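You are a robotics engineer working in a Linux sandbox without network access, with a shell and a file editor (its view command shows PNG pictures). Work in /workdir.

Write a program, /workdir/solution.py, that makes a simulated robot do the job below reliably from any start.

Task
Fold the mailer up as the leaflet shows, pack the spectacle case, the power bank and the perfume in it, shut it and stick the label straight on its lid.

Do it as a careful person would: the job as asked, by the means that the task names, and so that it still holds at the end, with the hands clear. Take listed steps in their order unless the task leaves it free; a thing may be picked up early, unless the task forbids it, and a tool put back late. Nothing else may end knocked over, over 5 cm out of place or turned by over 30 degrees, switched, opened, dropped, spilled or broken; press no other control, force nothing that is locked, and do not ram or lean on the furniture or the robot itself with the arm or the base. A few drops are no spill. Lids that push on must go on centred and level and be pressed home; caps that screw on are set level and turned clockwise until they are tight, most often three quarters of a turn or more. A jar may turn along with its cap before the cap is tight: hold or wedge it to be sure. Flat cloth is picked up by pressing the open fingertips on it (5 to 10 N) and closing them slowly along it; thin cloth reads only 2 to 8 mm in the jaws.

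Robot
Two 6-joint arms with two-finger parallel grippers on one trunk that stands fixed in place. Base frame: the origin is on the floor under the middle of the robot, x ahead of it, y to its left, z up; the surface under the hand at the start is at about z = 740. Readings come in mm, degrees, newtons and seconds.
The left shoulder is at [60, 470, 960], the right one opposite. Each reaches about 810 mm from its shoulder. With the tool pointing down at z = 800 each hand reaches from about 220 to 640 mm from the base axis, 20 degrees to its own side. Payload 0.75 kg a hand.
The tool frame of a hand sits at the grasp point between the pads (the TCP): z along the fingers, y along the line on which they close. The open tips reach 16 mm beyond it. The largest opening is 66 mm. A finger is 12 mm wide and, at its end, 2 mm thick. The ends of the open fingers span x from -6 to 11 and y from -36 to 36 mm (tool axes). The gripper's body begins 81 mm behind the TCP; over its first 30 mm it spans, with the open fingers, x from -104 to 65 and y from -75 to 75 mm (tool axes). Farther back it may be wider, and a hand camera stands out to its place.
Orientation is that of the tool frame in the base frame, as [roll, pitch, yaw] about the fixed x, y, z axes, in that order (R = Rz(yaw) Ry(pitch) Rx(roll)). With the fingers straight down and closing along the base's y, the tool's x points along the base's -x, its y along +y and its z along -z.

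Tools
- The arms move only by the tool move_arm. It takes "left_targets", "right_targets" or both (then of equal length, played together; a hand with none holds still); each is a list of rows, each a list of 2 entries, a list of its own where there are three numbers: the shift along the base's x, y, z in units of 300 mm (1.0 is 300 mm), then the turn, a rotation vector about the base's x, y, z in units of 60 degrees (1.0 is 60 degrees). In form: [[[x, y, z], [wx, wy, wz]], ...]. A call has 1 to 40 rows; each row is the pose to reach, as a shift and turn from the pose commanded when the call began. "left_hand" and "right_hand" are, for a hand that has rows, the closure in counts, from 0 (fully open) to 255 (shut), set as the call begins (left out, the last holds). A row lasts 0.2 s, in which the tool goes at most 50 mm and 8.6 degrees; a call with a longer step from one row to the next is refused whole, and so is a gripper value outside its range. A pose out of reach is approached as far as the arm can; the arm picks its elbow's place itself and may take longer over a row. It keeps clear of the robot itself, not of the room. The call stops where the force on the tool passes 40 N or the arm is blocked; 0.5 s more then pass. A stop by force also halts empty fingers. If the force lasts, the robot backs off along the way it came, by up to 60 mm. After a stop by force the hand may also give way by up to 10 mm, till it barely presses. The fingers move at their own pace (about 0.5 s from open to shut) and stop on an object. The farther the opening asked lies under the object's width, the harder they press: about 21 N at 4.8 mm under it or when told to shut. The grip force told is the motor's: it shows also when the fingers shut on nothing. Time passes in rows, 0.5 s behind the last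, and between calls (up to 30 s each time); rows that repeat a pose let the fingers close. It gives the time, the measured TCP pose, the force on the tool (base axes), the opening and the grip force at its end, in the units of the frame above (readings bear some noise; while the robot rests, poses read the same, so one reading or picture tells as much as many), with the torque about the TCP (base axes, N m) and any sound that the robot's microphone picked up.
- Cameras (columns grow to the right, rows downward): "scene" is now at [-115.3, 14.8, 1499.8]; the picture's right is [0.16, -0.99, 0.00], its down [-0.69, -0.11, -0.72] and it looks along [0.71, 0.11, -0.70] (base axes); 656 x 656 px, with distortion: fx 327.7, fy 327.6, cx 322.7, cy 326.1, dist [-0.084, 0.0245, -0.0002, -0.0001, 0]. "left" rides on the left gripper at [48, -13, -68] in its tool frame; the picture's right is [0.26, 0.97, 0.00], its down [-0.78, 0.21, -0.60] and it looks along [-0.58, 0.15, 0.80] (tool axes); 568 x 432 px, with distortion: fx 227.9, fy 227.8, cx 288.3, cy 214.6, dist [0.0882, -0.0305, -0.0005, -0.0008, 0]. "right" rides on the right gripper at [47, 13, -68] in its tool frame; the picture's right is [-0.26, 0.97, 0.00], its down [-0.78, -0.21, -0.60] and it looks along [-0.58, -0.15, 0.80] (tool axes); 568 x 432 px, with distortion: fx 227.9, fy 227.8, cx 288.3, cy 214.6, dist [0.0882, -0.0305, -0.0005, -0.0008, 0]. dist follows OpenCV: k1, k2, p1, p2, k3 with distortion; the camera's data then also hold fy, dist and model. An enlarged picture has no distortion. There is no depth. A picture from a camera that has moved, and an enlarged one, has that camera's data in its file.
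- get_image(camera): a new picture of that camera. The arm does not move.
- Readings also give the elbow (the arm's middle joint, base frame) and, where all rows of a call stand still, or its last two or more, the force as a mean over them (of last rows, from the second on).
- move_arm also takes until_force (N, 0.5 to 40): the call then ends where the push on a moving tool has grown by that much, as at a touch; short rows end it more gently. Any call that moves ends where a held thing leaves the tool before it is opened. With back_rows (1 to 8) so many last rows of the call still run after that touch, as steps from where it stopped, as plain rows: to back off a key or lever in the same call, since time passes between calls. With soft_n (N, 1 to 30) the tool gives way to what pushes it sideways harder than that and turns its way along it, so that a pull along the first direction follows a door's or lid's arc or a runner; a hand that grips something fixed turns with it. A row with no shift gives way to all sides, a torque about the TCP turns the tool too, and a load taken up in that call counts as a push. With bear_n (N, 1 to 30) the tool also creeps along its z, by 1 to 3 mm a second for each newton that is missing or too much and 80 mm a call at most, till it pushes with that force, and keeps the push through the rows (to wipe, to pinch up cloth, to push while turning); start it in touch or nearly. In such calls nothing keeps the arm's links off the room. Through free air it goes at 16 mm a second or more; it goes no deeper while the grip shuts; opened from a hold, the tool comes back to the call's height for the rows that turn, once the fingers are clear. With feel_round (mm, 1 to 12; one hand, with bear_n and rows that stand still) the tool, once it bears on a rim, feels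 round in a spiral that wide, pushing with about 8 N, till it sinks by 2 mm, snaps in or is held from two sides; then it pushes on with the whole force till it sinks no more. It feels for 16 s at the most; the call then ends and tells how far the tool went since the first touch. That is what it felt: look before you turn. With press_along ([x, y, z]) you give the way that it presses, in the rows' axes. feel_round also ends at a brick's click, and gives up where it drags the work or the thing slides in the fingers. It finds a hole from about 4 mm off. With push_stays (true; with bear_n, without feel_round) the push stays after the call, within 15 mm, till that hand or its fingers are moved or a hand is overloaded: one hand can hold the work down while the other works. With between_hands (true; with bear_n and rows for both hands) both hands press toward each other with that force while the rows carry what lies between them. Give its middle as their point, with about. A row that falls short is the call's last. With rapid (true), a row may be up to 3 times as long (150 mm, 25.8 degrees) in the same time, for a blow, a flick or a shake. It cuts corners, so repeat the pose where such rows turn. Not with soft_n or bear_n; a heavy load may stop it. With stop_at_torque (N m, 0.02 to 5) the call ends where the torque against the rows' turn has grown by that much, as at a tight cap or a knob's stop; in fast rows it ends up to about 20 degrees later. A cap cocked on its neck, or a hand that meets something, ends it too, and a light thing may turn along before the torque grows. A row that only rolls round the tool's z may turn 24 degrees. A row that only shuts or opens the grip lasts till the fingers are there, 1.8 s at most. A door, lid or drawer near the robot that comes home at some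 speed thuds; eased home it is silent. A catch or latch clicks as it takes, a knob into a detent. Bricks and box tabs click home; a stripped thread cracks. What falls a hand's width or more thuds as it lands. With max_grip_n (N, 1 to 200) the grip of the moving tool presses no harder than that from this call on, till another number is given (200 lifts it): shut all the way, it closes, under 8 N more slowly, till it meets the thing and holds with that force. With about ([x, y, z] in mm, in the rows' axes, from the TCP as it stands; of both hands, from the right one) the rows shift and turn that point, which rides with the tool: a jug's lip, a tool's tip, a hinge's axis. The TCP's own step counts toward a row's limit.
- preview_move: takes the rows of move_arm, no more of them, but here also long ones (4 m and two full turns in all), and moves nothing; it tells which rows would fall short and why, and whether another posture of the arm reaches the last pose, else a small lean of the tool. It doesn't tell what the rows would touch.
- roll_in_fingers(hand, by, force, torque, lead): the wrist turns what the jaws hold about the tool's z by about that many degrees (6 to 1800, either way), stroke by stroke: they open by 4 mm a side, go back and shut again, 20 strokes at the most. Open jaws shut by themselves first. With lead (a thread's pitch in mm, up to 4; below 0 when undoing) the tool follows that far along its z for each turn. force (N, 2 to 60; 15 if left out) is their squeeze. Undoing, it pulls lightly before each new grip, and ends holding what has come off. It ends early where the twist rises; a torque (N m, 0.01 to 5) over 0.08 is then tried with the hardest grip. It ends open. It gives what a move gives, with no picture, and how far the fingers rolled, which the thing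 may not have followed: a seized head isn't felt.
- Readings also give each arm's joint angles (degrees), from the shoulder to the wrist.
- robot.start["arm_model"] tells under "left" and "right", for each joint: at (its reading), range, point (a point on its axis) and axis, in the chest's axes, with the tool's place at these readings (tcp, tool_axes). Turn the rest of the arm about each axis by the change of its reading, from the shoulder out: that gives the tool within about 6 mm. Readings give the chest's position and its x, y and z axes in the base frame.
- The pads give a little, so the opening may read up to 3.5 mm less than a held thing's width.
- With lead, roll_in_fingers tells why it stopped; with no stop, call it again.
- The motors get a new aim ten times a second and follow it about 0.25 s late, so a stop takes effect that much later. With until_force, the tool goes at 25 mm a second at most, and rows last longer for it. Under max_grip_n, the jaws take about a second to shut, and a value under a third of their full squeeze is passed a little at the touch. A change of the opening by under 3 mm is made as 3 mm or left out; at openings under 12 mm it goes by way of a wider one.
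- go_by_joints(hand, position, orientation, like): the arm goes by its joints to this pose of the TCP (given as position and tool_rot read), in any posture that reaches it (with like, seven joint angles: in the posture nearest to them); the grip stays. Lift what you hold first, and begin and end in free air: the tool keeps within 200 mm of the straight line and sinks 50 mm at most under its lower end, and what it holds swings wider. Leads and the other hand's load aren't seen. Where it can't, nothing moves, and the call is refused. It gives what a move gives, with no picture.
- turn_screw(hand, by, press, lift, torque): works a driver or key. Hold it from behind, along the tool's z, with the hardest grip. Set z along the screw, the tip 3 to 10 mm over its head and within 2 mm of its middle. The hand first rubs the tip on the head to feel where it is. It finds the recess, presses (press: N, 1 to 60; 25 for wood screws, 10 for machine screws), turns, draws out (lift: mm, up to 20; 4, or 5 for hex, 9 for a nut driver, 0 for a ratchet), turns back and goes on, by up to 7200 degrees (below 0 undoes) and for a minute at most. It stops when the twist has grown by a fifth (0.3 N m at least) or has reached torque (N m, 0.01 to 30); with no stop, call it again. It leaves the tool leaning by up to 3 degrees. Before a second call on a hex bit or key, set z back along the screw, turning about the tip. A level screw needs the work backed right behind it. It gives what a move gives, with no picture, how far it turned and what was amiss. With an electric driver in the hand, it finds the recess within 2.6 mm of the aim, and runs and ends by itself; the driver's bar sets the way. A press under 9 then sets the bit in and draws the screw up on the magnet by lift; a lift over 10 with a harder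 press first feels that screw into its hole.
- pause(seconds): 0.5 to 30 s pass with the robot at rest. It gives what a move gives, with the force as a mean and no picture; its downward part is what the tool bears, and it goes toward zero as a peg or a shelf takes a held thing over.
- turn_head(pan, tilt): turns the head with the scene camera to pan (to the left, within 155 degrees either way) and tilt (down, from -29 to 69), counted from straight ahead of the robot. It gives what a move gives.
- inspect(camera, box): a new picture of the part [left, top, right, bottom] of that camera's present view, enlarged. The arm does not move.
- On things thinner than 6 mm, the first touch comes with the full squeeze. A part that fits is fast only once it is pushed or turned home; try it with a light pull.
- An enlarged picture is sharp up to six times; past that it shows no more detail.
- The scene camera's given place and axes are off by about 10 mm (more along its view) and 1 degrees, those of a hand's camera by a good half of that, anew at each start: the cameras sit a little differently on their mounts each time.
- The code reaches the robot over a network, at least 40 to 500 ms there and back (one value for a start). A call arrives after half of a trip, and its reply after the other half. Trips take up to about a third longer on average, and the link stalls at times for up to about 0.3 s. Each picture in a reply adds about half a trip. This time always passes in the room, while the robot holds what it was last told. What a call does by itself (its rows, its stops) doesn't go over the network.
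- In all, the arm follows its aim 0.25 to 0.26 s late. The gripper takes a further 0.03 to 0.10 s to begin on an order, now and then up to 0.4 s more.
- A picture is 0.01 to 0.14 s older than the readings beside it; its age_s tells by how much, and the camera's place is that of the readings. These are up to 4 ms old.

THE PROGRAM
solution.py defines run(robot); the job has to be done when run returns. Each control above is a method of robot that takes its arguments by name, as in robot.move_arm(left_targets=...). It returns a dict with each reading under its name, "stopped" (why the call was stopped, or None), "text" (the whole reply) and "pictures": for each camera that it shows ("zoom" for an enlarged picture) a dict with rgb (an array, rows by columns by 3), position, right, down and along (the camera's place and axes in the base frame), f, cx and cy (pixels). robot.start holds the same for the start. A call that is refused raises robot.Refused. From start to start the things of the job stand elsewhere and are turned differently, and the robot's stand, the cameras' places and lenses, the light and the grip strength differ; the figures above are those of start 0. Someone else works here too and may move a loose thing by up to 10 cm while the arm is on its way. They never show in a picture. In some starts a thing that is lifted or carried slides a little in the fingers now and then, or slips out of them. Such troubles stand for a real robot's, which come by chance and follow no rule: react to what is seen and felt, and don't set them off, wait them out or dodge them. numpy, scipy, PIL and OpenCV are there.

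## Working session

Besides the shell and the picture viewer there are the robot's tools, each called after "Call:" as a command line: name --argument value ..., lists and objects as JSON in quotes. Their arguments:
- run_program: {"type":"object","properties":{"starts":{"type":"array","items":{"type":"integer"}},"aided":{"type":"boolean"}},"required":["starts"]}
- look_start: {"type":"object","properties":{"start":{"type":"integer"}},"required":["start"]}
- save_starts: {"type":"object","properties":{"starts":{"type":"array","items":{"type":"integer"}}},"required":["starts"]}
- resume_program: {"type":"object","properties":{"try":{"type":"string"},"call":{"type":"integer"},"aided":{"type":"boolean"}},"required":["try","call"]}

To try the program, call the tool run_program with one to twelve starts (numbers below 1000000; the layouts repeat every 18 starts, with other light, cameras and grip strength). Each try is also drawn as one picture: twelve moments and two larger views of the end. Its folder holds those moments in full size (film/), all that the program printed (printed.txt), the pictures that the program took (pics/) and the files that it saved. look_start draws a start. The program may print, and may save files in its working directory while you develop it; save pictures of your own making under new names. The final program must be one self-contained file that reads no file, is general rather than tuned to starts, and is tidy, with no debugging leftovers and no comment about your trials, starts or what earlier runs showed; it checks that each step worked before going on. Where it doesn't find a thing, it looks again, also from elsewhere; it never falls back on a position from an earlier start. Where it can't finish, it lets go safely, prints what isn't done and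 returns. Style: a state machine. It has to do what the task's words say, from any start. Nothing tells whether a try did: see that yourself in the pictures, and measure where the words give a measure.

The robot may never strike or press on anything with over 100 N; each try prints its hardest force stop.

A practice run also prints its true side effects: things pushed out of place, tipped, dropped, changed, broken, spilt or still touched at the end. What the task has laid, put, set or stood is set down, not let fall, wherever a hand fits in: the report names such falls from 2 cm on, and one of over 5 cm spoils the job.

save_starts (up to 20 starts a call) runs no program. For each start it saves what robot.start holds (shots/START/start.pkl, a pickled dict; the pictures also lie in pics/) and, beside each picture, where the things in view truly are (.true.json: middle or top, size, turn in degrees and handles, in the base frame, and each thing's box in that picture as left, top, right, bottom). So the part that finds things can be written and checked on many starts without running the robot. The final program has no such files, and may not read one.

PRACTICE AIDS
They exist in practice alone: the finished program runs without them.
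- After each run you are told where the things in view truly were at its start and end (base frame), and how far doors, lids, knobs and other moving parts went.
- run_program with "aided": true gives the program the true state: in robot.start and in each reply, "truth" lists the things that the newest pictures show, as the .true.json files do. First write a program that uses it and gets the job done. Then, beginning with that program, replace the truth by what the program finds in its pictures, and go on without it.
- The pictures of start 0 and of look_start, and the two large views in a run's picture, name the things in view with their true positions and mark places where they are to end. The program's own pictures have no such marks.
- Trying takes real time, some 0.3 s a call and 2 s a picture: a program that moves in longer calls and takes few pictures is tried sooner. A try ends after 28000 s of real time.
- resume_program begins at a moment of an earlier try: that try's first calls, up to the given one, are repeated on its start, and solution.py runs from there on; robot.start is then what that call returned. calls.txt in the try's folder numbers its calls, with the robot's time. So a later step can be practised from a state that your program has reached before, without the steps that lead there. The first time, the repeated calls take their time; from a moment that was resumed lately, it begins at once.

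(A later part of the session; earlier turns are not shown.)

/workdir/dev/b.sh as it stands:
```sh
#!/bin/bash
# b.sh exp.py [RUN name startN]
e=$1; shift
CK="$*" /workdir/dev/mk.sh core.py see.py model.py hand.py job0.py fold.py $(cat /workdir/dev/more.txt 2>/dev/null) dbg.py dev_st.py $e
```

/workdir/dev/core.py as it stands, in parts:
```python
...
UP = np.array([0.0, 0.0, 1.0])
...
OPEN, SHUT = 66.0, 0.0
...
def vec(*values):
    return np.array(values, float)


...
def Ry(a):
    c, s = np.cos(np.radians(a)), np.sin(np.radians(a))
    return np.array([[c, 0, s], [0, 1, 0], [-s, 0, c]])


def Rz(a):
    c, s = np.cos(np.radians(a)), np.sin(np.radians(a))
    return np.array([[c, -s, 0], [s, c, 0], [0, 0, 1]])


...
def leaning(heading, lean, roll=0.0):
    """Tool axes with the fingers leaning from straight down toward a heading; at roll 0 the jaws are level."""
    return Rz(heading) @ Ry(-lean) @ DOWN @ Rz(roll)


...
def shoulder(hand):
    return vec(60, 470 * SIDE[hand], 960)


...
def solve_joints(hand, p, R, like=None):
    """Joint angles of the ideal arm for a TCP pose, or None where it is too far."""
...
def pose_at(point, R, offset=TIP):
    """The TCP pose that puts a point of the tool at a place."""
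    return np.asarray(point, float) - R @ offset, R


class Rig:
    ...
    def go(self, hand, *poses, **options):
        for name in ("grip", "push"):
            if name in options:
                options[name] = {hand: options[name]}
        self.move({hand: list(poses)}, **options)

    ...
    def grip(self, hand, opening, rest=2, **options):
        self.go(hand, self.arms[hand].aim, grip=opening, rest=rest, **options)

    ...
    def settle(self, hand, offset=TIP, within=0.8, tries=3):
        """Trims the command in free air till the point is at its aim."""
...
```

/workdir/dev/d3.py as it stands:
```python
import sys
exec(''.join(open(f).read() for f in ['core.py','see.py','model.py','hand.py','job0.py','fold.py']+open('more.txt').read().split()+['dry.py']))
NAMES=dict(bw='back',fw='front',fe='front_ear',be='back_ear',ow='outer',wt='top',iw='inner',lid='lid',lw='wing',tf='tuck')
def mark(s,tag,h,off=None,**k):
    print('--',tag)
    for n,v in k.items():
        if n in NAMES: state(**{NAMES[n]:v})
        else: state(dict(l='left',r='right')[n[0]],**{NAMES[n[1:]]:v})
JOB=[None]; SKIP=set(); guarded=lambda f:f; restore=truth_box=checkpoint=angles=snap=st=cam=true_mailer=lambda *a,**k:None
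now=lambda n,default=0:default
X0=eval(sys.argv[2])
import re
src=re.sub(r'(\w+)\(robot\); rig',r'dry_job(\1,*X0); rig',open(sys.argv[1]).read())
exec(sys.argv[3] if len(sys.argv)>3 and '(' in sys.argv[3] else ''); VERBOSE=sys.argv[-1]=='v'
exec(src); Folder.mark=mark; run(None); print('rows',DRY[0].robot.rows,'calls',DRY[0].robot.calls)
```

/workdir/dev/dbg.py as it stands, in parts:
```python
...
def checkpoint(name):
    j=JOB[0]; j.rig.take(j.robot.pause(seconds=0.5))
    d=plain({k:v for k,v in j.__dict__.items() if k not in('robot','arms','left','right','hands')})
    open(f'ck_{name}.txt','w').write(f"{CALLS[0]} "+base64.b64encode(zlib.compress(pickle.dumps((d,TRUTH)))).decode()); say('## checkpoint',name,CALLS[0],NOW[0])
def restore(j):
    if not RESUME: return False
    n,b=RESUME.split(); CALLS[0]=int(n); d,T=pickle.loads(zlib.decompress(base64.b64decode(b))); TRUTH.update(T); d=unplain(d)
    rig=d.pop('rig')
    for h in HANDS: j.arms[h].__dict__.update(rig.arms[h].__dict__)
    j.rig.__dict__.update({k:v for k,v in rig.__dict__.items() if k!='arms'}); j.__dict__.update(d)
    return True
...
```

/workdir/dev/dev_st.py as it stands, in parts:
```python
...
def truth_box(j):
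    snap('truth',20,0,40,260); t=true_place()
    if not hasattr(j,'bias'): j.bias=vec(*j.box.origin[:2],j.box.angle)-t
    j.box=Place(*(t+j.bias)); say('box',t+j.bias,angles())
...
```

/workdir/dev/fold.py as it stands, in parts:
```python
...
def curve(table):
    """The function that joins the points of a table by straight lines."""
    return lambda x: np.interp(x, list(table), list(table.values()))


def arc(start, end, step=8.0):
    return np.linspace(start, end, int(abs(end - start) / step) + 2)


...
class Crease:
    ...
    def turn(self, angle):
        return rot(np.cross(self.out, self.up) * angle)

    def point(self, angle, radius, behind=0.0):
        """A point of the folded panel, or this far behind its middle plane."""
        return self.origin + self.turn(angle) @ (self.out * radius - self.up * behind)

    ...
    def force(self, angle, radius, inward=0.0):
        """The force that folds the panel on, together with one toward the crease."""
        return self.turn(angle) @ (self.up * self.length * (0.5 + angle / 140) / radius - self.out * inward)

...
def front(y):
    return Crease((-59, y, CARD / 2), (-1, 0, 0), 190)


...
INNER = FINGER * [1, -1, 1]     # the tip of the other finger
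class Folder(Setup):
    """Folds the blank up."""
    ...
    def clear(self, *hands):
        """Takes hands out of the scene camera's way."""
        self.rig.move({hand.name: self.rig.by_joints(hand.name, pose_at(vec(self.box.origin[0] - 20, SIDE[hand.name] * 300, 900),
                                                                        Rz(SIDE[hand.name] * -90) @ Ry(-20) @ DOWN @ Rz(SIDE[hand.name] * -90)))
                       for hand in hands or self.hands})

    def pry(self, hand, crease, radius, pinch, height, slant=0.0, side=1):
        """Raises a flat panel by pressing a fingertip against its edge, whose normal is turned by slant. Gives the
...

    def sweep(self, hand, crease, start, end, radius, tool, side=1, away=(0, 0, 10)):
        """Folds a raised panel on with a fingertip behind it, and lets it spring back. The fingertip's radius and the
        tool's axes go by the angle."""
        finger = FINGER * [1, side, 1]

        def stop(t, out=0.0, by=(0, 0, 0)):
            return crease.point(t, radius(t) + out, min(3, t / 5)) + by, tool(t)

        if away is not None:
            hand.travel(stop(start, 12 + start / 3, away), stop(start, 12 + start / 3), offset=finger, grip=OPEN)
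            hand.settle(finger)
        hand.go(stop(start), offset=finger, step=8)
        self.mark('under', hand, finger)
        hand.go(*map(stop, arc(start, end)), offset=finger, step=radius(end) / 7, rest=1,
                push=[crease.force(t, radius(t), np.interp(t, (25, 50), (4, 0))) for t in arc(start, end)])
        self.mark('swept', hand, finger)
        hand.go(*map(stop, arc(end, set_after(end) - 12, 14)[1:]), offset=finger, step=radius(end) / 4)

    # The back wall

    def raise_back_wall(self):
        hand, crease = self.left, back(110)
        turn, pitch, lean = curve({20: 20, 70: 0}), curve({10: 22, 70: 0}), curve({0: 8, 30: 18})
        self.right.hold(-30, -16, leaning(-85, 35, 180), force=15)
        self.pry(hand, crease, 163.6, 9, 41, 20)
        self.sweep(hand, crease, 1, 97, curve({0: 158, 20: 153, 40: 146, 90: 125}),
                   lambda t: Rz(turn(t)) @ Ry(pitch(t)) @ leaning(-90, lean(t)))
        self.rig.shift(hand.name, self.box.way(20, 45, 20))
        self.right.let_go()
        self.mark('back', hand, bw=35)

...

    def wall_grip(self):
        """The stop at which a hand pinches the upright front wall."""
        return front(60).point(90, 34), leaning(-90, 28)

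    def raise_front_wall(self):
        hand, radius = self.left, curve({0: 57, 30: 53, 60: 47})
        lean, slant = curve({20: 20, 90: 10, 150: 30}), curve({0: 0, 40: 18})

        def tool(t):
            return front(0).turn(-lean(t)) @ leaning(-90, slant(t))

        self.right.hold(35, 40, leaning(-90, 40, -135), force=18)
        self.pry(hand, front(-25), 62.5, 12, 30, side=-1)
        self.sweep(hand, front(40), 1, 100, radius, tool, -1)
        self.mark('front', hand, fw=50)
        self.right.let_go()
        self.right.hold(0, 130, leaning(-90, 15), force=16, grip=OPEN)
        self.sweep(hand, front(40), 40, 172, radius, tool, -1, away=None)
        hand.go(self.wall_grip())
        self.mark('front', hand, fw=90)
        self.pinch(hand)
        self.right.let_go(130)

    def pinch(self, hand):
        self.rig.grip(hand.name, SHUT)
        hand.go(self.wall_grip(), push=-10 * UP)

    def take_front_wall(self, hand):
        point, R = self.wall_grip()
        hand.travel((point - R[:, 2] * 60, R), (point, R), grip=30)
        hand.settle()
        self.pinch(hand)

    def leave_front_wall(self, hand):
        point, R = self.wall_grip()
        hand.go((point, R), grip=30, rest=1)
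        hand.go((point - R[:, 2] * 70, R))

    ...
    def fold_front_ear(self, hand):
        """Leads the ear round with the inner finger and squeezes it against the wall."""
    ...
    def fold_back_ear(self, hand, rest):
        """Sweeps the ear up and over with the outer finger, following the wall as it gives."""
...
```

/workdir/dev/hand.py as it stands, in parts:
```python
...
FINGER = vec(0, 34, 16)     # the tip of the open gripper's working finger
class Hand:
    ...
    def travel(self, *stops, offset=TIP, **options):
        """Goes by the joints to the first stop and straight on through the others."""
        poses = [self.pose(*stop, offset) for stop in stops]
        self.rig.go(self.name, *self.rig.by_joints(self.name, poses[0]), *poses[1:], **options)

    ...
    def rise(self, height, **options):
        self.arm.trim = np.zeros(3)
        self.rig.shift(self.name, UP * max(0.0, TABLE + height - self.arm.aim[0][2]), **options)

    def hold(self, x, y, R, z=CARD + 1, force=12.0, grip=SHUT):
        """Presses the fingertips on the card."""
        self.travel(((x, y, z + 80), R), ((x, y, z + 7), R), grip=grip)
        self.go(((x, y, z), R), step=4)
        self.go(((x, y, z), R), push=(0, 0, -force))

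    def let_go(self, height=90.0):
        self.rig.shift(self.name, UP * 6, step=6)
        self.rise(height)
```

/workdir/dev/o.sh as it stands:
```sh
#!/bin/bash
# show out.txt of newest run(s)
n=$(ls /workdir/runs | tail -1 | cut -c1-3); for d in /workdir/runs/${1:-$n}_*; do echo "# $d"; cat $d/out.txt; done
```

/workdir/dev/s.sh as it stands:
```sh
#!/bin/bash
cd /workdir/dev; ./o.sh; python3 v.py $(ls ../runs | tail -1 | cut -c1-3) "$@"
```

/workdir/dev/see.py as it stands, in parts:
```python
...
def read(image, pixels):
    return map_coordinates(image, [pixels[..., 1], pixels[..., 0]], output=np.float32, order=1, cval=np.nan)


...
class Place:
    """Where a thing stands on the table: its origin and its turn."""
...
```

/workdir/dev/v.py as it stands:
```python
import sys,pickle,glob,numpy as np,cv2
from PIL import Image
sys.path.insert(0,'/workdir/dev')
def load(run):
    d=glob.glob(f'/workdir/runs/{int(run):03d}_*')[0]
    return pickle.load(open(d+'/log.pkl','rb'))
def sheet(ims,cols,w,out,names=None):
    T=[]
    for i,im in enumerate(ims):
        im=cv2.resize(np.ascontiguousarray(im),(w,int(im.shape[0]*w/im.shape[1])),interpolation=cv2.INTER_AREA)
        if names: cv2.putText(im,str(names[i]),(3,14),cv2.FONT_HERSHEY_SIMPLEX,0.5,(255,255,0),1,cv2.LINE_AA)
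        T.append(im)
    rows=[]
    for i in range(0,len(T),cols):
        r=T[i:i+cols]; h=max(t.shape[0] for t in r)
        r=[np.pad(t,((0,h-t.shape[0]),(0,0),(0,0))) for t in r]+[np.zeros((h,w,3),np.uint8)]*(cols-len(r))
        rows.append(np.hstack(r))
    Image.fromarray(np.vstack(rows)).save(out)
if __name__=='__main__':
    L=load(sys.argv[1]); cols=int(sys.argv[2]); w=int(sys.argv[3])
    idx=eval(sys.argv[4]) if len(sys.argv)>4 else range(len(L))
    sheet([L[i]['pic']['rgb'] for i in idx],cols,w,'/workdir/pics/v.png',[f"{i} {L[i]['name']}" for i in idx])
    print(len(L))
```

View /workdir/pics/v.png

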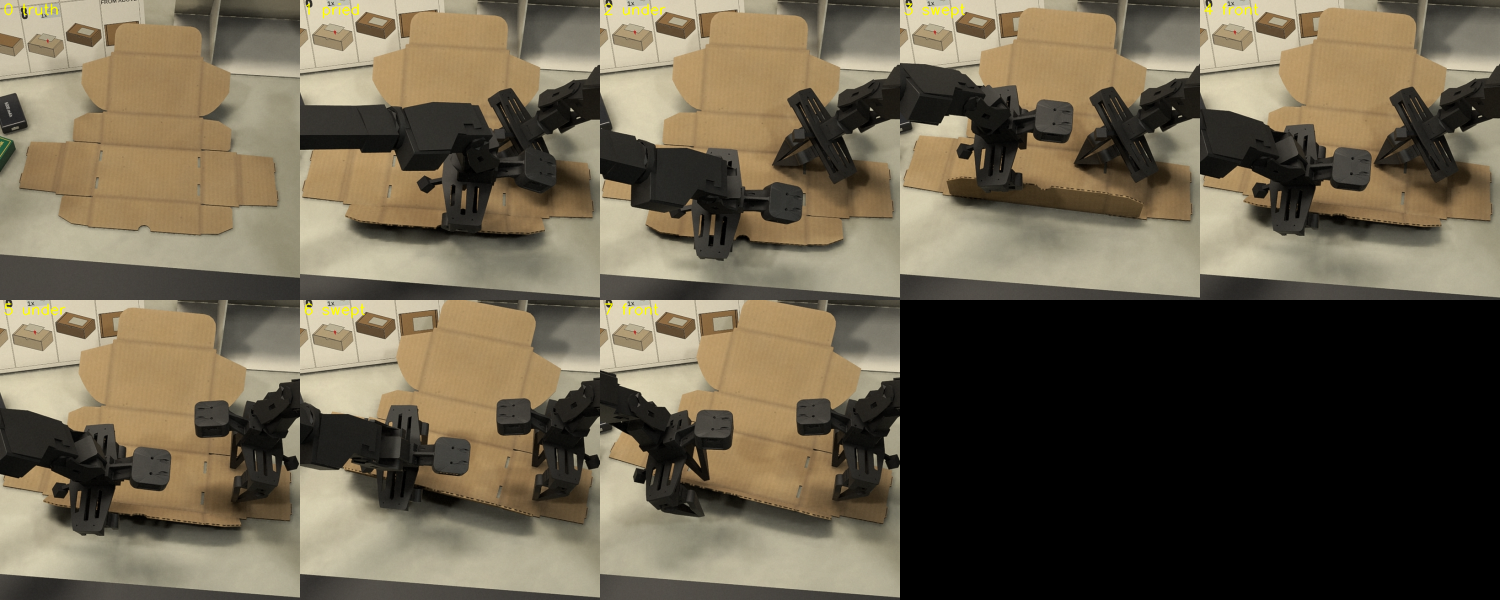

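```bash
cd /workdir/dev
python3 - <<'E'
s=open('fold.py').read()
a=s.index("    def sweep(self"); b=s.index("    # The back wall")
s=s[:a]+'''    def sweep(self, hand, crease, start, end, radius, tool, side=1):
        """Folds a raised panel on with a fingertip behind it. The fingertip's radius and the tool's axes go by the angle."""
        finger = FINGER * [1, side, 1]

        def stop(t, out=0.0, up=0.0):
            return crease.point(t, radius(t) + out, min(3, t / 5)) + UP * up, tool(t)

        hand.travel(stop(start, 12, 10), stop(start, 12), offset=finger, grip=OPEN)
        hand.settle(finger)
        hand.go(stop(start), offset=finger, step=8)
        self.mark('under', hand, finger)
        hand.go(*map(stop, arc(start, end)), offset=finger, step=radius(end) / 7, rest=1, braced=0.7,
                push=[crease.force(t, radius(t), np.interp(t, (25, 50), (4, 0))) for t in arc(start, end)])
        self.mark('swept', hand, finger)
        return stop

'''+s[b:]
s=s.replace('''        self.sweep(hand, crease, 1, 97, curve({0: 158, 20: 153, 40: 146, 90: 125}),
                   lambda t: Rz(turn(t)) @ Ry(pitch(t)) @ leaning(-90, lean(t)))
''','''        stop = self.sweep(hand, crease, 1, 97, curve({0: 158, 20: 153, 40: 146, 90: 125}),
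                          lambda t: Rz(turn(t)) @ Ry(pitch(t)) @ leaning(-90, lean(t)))
        hand.go(*map(stop, arc(97, 35, 14)[1:]), offset=FINGER, step=30, braced=0.7)
''')
a=s.index("    def wall_grip(self)"); b=s.index("    def pinch(self, hand):")
s=s[:a]+'''    def wall_grip(self):
        """The stop at which a hand pinches the upright front wall."""
        return front(45).point(90, 20), leaning(-90, 25, 180)

    def raise_front_wall(self):
        hand, crease = self.left, front(30)

        def tool(t):
            return crease.turn(t - 90) @ leaning(-90, 15)

        self.right.hold(35, 40, leaning(-90, 40, -135), force=18)
        self.pry(hand, front(-25), 62.5, 12, 30, side=-1)
        self.sweep(hand, crease, 1, 64, curve({0: 57, 30: 52, 64: 38}), lambda t: tool(np.interp(t, (20, 64), (70, 64))), -1)
        hand.go((crease.point(64, 36), tool(64)), grip=SHUT, step=12, rest=2, braced=0.7)
        self.mark('pinched', hand, fw=64)
        self.right.let_go(130)
        self.clear(self.right)
        hand.go(*[(crease.point(t, 36), tool(t)) for t in arc(64, 134)], step=8, push=-8 * UP)
        self.mark('bent', hand, fw=134)
        for opening, t, steep in ((16, 136, 122), (40, 142, 100), (OPEN, 150, 75)):
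            finger = vec(0, -opening / 2 - 1, 16)
            hand.go((crease.point(t, 36, 2.5), tool(steep)), offset=finger, grip=opening, push=-8 * UP)
        hand.go(*[(crease.point(t, 33, 2.5), tool(70)) for t in (158, 166, 174)], offset=INNER, push=-10 * UP, rest=1)
        self.mark('over', hand, INNER, fw=170)
        hand.go(*[(crease.point(t, 32, 2.5), tool(75)) for t in arc(174, 80, 16)], offset=INNER, step=14)
        hand.go((crease.point(90, 36), tool(90)), step=12)
        self.mark('released', hand, fw=90)
        self.rig.grip(hand.name, SHUT)
        self.mark('squared', hand, fw=90)
        hand.go((crease.point(90, 36), tool(90)), grip=30, rest=1)
        hand.rise(120)

'''+s[b:]
s=s.replace("hand.travel((point - R[:, 2] * 60, R), (point, R), grip=30)","hand.travel((point - R[:, 2] * 70, R), (point, R), grip=30)")
s=s.replace("hand.go(self.wall_grip(), push=-10 * UP)","hand.go(self.wall_grip(), push=-14 * UP)")
s=s.replace("hand.go((point - R[:, 2] * 70, R))","hand.go((point - R[:, 2] * 80, R))")
open('fold.py','w').write(s)
E
cat > e22.py <<'E'
SKIP={'under','pried'}
@guarded
def run(robot):
    j=JOB[0]=Folder(robot); rig=j.rig; restore(j); L,R=j.hands
    j.raise_front_wall(); j.clear(); truth_box(j); checkpoint('g')
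    j.take_front_wall(L)
    j.fold_front_ear(R); j.fold_back_ear(R,now('back wall',30)); checkpoint('h')
    j.take_front_wall(R); j.leave_front_wall(L)
    j.fold_front_ear(L); j.fold_back_ear(L,now('back wall',30)); checkpoint('i')
E
python3 d3.py e22.py 408,12,0 "state(back=30)" | grep -v '^pry';  ./b.sh e22.py 033 f start8
```

```text
   pry level 0.5 edge 1.0000000000000568 [[-0.  2.  5. 10. 15. 20. 25. 29. 34.]
 [ 0. -0. -0. -0.  0.  0. -0. -0.  0.]]
-- pried
-- under
-- swept
-- pinched
resume 033_start8 call 114Traceback (most recent call last):
  File "/workdir/dev/d3.py", line 15, in <module>
    exec(src); Folder.mark=mark; run(None); print('rows',DRY[0].robot.rows,'calls',DRY[0].robot.calls)
                                 ~~~^^^^^^
  File "<string>", line 5, in run
  File "<string>", line 912, in raise_front_wall
  File "<string>", line 634, in go
  File "<string>", line 1021, in dry_move
  File "<string>", line 276, in move
  File "<string>", line 1018, in dry_rows
  File "<string>", line 265, in rows_for
  File "<string>", line 185, in row_after
Trouble: the left hand does not reach
```

```bash
cd /workdir/dev; cat > t15.py <<'E'
exec(''.join(open(f).read() for f in ['core.py','see.py','model.py','hand.py','job0.py','fold.py']))
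np.set_printoptions(precision=0,suppress=True,linewidth=200)
for y in (30,60):
  for psi in (15,25,35):
    out=[]
    for t in (64,100,120,128,134):
        c=front(y); R=c.turn(t-90)@leaning(-90,psi); p=pose_at(c.point(t,36)+vec(408,12,740),R)
        q=solve_joints('left',*p); w=p[0]-R[:,2]*200-shoulder('left')
        out.append(f"{t}:{np.linalg.norm(w):.0f} {q}" if t in(64,128,134) else '')
    print(y,psi,*out)
E
python3 t15.py
```

```text
30 15 64:414 [ 64.  32. 105. -44.  23.   8.]   128:577 [ 40.  64.  47.  36.  90. -51.] 134:592 [ 39.  71.  36.  39.  98. -48.]
30 25 64:385 [ 61.  31. 112. -72.   9.  34.]   128:549 [ 38.  58.  61.  44.  79. -59.] 134:564 [ 37.  63.  54.  46.  86. -56.]
30 35 64:363 [ 57.  31. 118. 177.  11. 142.]   128:521 [ 36.  54.  73.  54.  71. -69.] 134:536 [ 35.  58.  67.  55.  77. -65.]
60 15 64:387 [ 62.  29. 112. -49.  19.  13.]   128:558 [ 38.  59.  57.  35.  87. -56.] 134:574 [ 37.  65.  49.  38.  95. -54.]
60 25 64:360 [ 59.  28. 118. -97.   7.  58.]   128:531 [ 35.  54.  69.  43.  78. -63.] 134:547 [ 34.  59.  62.  45.  84. -61.]
60 35 64:338 [ 54.  28. 123. 170.  14. 146.]   128:504 [ 33.  51.  79.  53.  71. -73.] 134:520 [ 32.  55.  73.  54.  77. -69.]
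```

```bash
cd /workdir/dev; python3 - <<'E'
s=open('fold.py').read()
s=s.replace('''        hand.go(*[(crease.point(t, 36), tool(t)) for t in arc(64, 134)], step=8, push=-8 * UP)
''','''        self.box = Place(355, self.box.origin[1], 0)
        hand.go((crease.point(90, 36), tool(90)), step=10, push=-3 * UP)
        hand.go(*[(crease.point(t, 36), tool(t)) for t in arc(90, 134)], step=8, push=-8 * UP)
''')
s=s.replace('''        self.mark('squared', hand, fw=90)
''','''        self.box = Place(395, self.box.origin[1], 0)
        hand.go((crease.point(90, 36), tool(90)), step=15, push=-2 * UP)
        self.mark('squared', hand, fw=90)
''')
open('fold.py','w').write(s)
E
python3 d3.py e22.py 408,12,0 "state(back=30)" | grep -v '^pry';  ./b.sh e22.py 033 f start8
```

```text
   pry level 0.5 edge 1.0000000000000568 [[-0.  2.  5. 10. 15. 20. 25. 29. 34.]
 [ 0. -0. -0. -0.  0.  0. -0. -0.  0.]]
-- pried
-- under
-- swept
-- pinched
raise_front_wall:914 l n=14 [-34.  30.  27.] [ 43.  59.  60.  40.  87. -53.]  ROOM=11
-- bent
raise_front_wall:919 l n=4 [ 6. 30. 19.] [ 58.  36.  99. -22.  23. -16.] l.front/finger=-1
-- over
-- released
-- squared
fold_front_ear:953 r n=12 [-69. -67.  30.] [ 51.  33. 103.  32.  29. -65.] r.front ear/finger=2
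-- led
-- squeezed
-- ear
-- under
-- over
-- ear
take_front_wall:937 r n=17 [-59. -45.  21.] [ 51.  37.  97.  32.  30. 116.] r.front ear/finger=1
fold_front_ear:953 l n=12 [-69.  67.  30.] [ 49.  30. 108.  35.  28. -70.] l.front ear/finger=2
-- led
-- squeezed
-- ear
-- under
-- over
-- ear
rows 471 calls 62
resume 033_start8 call 114
```

Call:
resume_program --try "033_start8" --call 114 --aided true

```text
start 8: the program ran to its end; ended at 273 s after 42 calls; force stops 0; side effects: none; picture: runs/034_start8/film.png
truly, at the start (base frame, mm): mailer middle [331.0, 29.0, 741.0], turned -85.0 degrees; spectacle case middle [365.0, 404.0, 753.0], turned -94.0 degrees; mailer inside top [335.0, 29.0, 743.0], turned -85.0 degrees; power bank middle [522.0, 293.0, 750.0], turned -154.0 degrees; perfume middle [411.0, 292.0, 753.0], turned -17.0 degrees; label middle [397.0, -391.0, 815.0], turned -86.0 degrees; mailer left inner wall middle [315.0, 227.0, 741.0], turned to 0.0 degrees (shut 90.0, open 0.0); mailer right front ear middle [251.0, -99.0, 741.0], turned to -0.0 degrees (shut 90.0, open 0.0); mailer right outer wall middle [341.0, -101.0, 741.0], turned to -0.0 degrees (shut 90.0, open 0.0); mailer left wall top middle [318.0, 193.0, 741.0], turned to 0.0 degrees (shut 90.0, open 0.0); mailer front wall middle [241.0, 21.0, 741.0], turned to 0.0 degrees (shut 90.0, open 0.0); mailer left back ear middle [410.0, 156.0, 741.0], turned to 0.0 degrees (shut 90.0, open 0.0); mailer right wall top middle [343.0, -136.0, 741.0], turned to 0.0 degrees (shut 90.0, open 0.0); mailer left lid wing middle [501.0, 153.0, 741.0], turned to 0.0 degrees (shut 90.0, open 0.0); mailer right inner wall middle [346.0, -170.0, 741.0], turned to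 0.0 degrees (shut 90.0, open 0.0); mailer left outer wall middle [320.0, 158.0, 741.0], turned to -0.0 degrees (shut 90.0, open 0.0)
truly, at the end (base frame, mm): mailer middle [405.0, 16.0, 742.0], turned -94.0 degrees; spectacle case middle [365.0, 404.0, 753.0], turned -94.0 degrees; mailer inside top [409.0, 16.0, 743.0], turned -94.0 degrees; power bank middle [522.0, 293.0, 750.0], turned -154.0 degrees; perfume middle [411.0, 292.0, 753.0], turned -17.0 degrees; label middle [397.0, -391.0, 815.0], turned -86.0 degrees; mailer front wall middle [335.0, 22.0, 771.0], turned to 69.9 degrees (shut 90.0, open 0.0); mailer left front ear middle [344.0, 142.0, 770.0], turned to -0.3 degrees (shut 90.0, open 0.0); mailer left outer wall middle [414.0, 146.0, 742.0], turned to 0.0 degrees (shut 90.0, open 0.0); mailer left wall top middle [417.0, 181.0, 742.0], turned to 0.2 degrees (shut 90.0, open 0.0); mailer right front ear middle [327.0, -99.0, 770.0], turned to -0.3 degrees (shut 90.0, open 0.0); mailer back wall middle [491.0, 10.0, 757.0], turned to 29.9 degrees (shut 90.0, open 0.0); label feeder middle [447.0, -388.0, 777.0], turned -86.0 degrees; mailer left back ear middle [499.0, 131.0, 757.0], turned to 0.0 degrees (shut 90.0, open 0.0); mailer right outer wall middle [395.0, -113.0, 742.0], turned to 0.0 degrees (shut 90.0, open 0.0); mailer left inner wall middle [420.0, 215.0, 742.0], turned to -0.1 degrees (shut 90.0, open 0.0)
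truly, parts that move: mailer left inner wall turns from 90 (shut) to 0 (open) degrees: 0 at the start, -0.1 to 0 on the way, -0.1 at the end; mailer right front ear turns from 90 (shut) to 0 (open) degrees: -0 at the start, -0.3 to -0 on the way, -0.3 at the end; mailer right outer wall turns from 90 (shut) to 0 (open) degrees: -0 at the start, -0 to 0.1 on the way, 0 at the end; mailer left wall top turns from 90 (shut) to 0 (open) degrees: 0 at the start, 0 to 0.4 on the way, 0.2 at the end; mailer front wall turns from 90 (shut) to 0 (open) degrees: 0 at the start, 0 to 134.4 on the way, 69.9 at the end; mailer left back ear turns from 90 (shut) to 0 (open) degrees: 0 at the start, 0 to 0 on the way, 0 at the end; mailer right wall top turns from 90 (shut) to 0 (open) degrees: 0 at the start, 0 to 0.4 on the way, 0.4 at the end; mailer left lid wing turns from 90 (shut) to 0 (open) degrees: 0 at the start, 0 to 1.3 on the way, 1.3 at the end
```

```bash
cd /workdir/dev; ./s.sh 5 300
```

```text
# /workdir/runs/034_start8
   pry level -0.2 edge -1.1 [[ 0.8  1.   2.4  6.5  9.4 13.2 16.7 21.4 23.6 27.6 32.3]
 [-0.3 -0.3 -0.2 -0.1 -0.1  0.1  0.1  0.3  0.5  0.6  0.7]]
swept l [-81.   25.9  35.4] F [-6.   1.1 -0.9] g 66.0 bw=30 fw=57 llw=1? lid=4 tf=1? [410.  12.  -1.] t 0
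pinched l [-69.9  27.7  38.8] F [0.6 1.5 9.5] g 2.3 bw=30 fw=60 llw=1? lid=4 tf=1? [415.  12.  -3.] t 0
bent l [-24.6  29.5  32.1] F [ 0.2  1.9 12.4] g 2.1 bw=30 fw=134 llw=1? lid=4? tf=1? [356.  20.  -1.] t 0
over l [-33.4  37.    2.4] F [-9.7 14.7 22.5] g 66.0 bw=30 fw=70 llw=1? lid=4? tf=1? [405.  16.  -4.] t 0
TROUBLE mailer front wall is 69.9
real 97 robot 272.2 calls 156
4
```

View /workdir/pics/v.png

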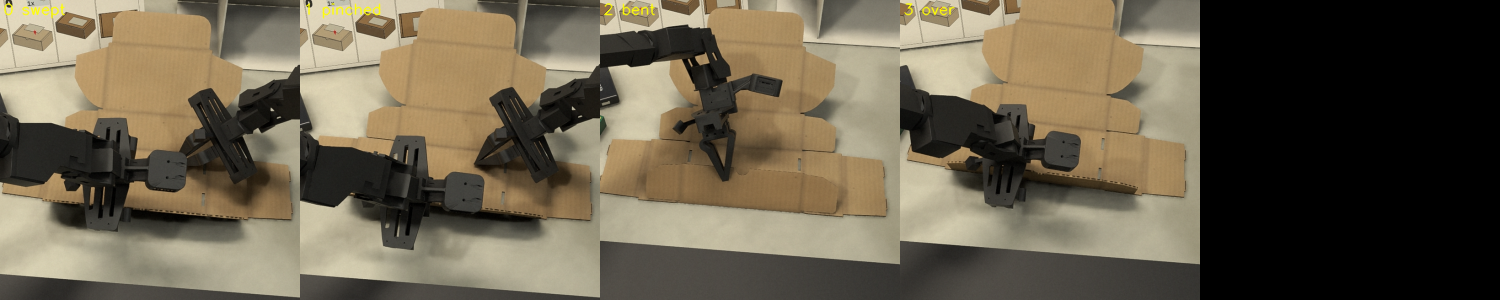

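```bash
cd /workdir; ls dev
```

```text
b.sh
cal.pkl
core.py
d1.py
d2.py
d3.py
dbg.py
dev_st.py
dry.py
e1.py
e10.py
e11.py
e12.py
e13.py
e14.py
e15.py
e16.py
e17.py
e18.py
e19.py
e2.py
e20.py
e21.py
e22.py
e23.py
e3.py
e4.py
e5.py
e6.py
e7.py
e8.py
e9.py
fold.py
fold_v1.py
hand.py
job0.py
lib0.py
mk.sh
model.py
more.txt
o.sh
opt.py
s.sh
see.py
t1.py
t10.py
t11.py
t12.py
t13.py
t14.py
t15.py
t2.py
t3.py
t4.py
t5.py
t6.py
t7.py
t8.py
t9.py
v.py
vis0.py
```

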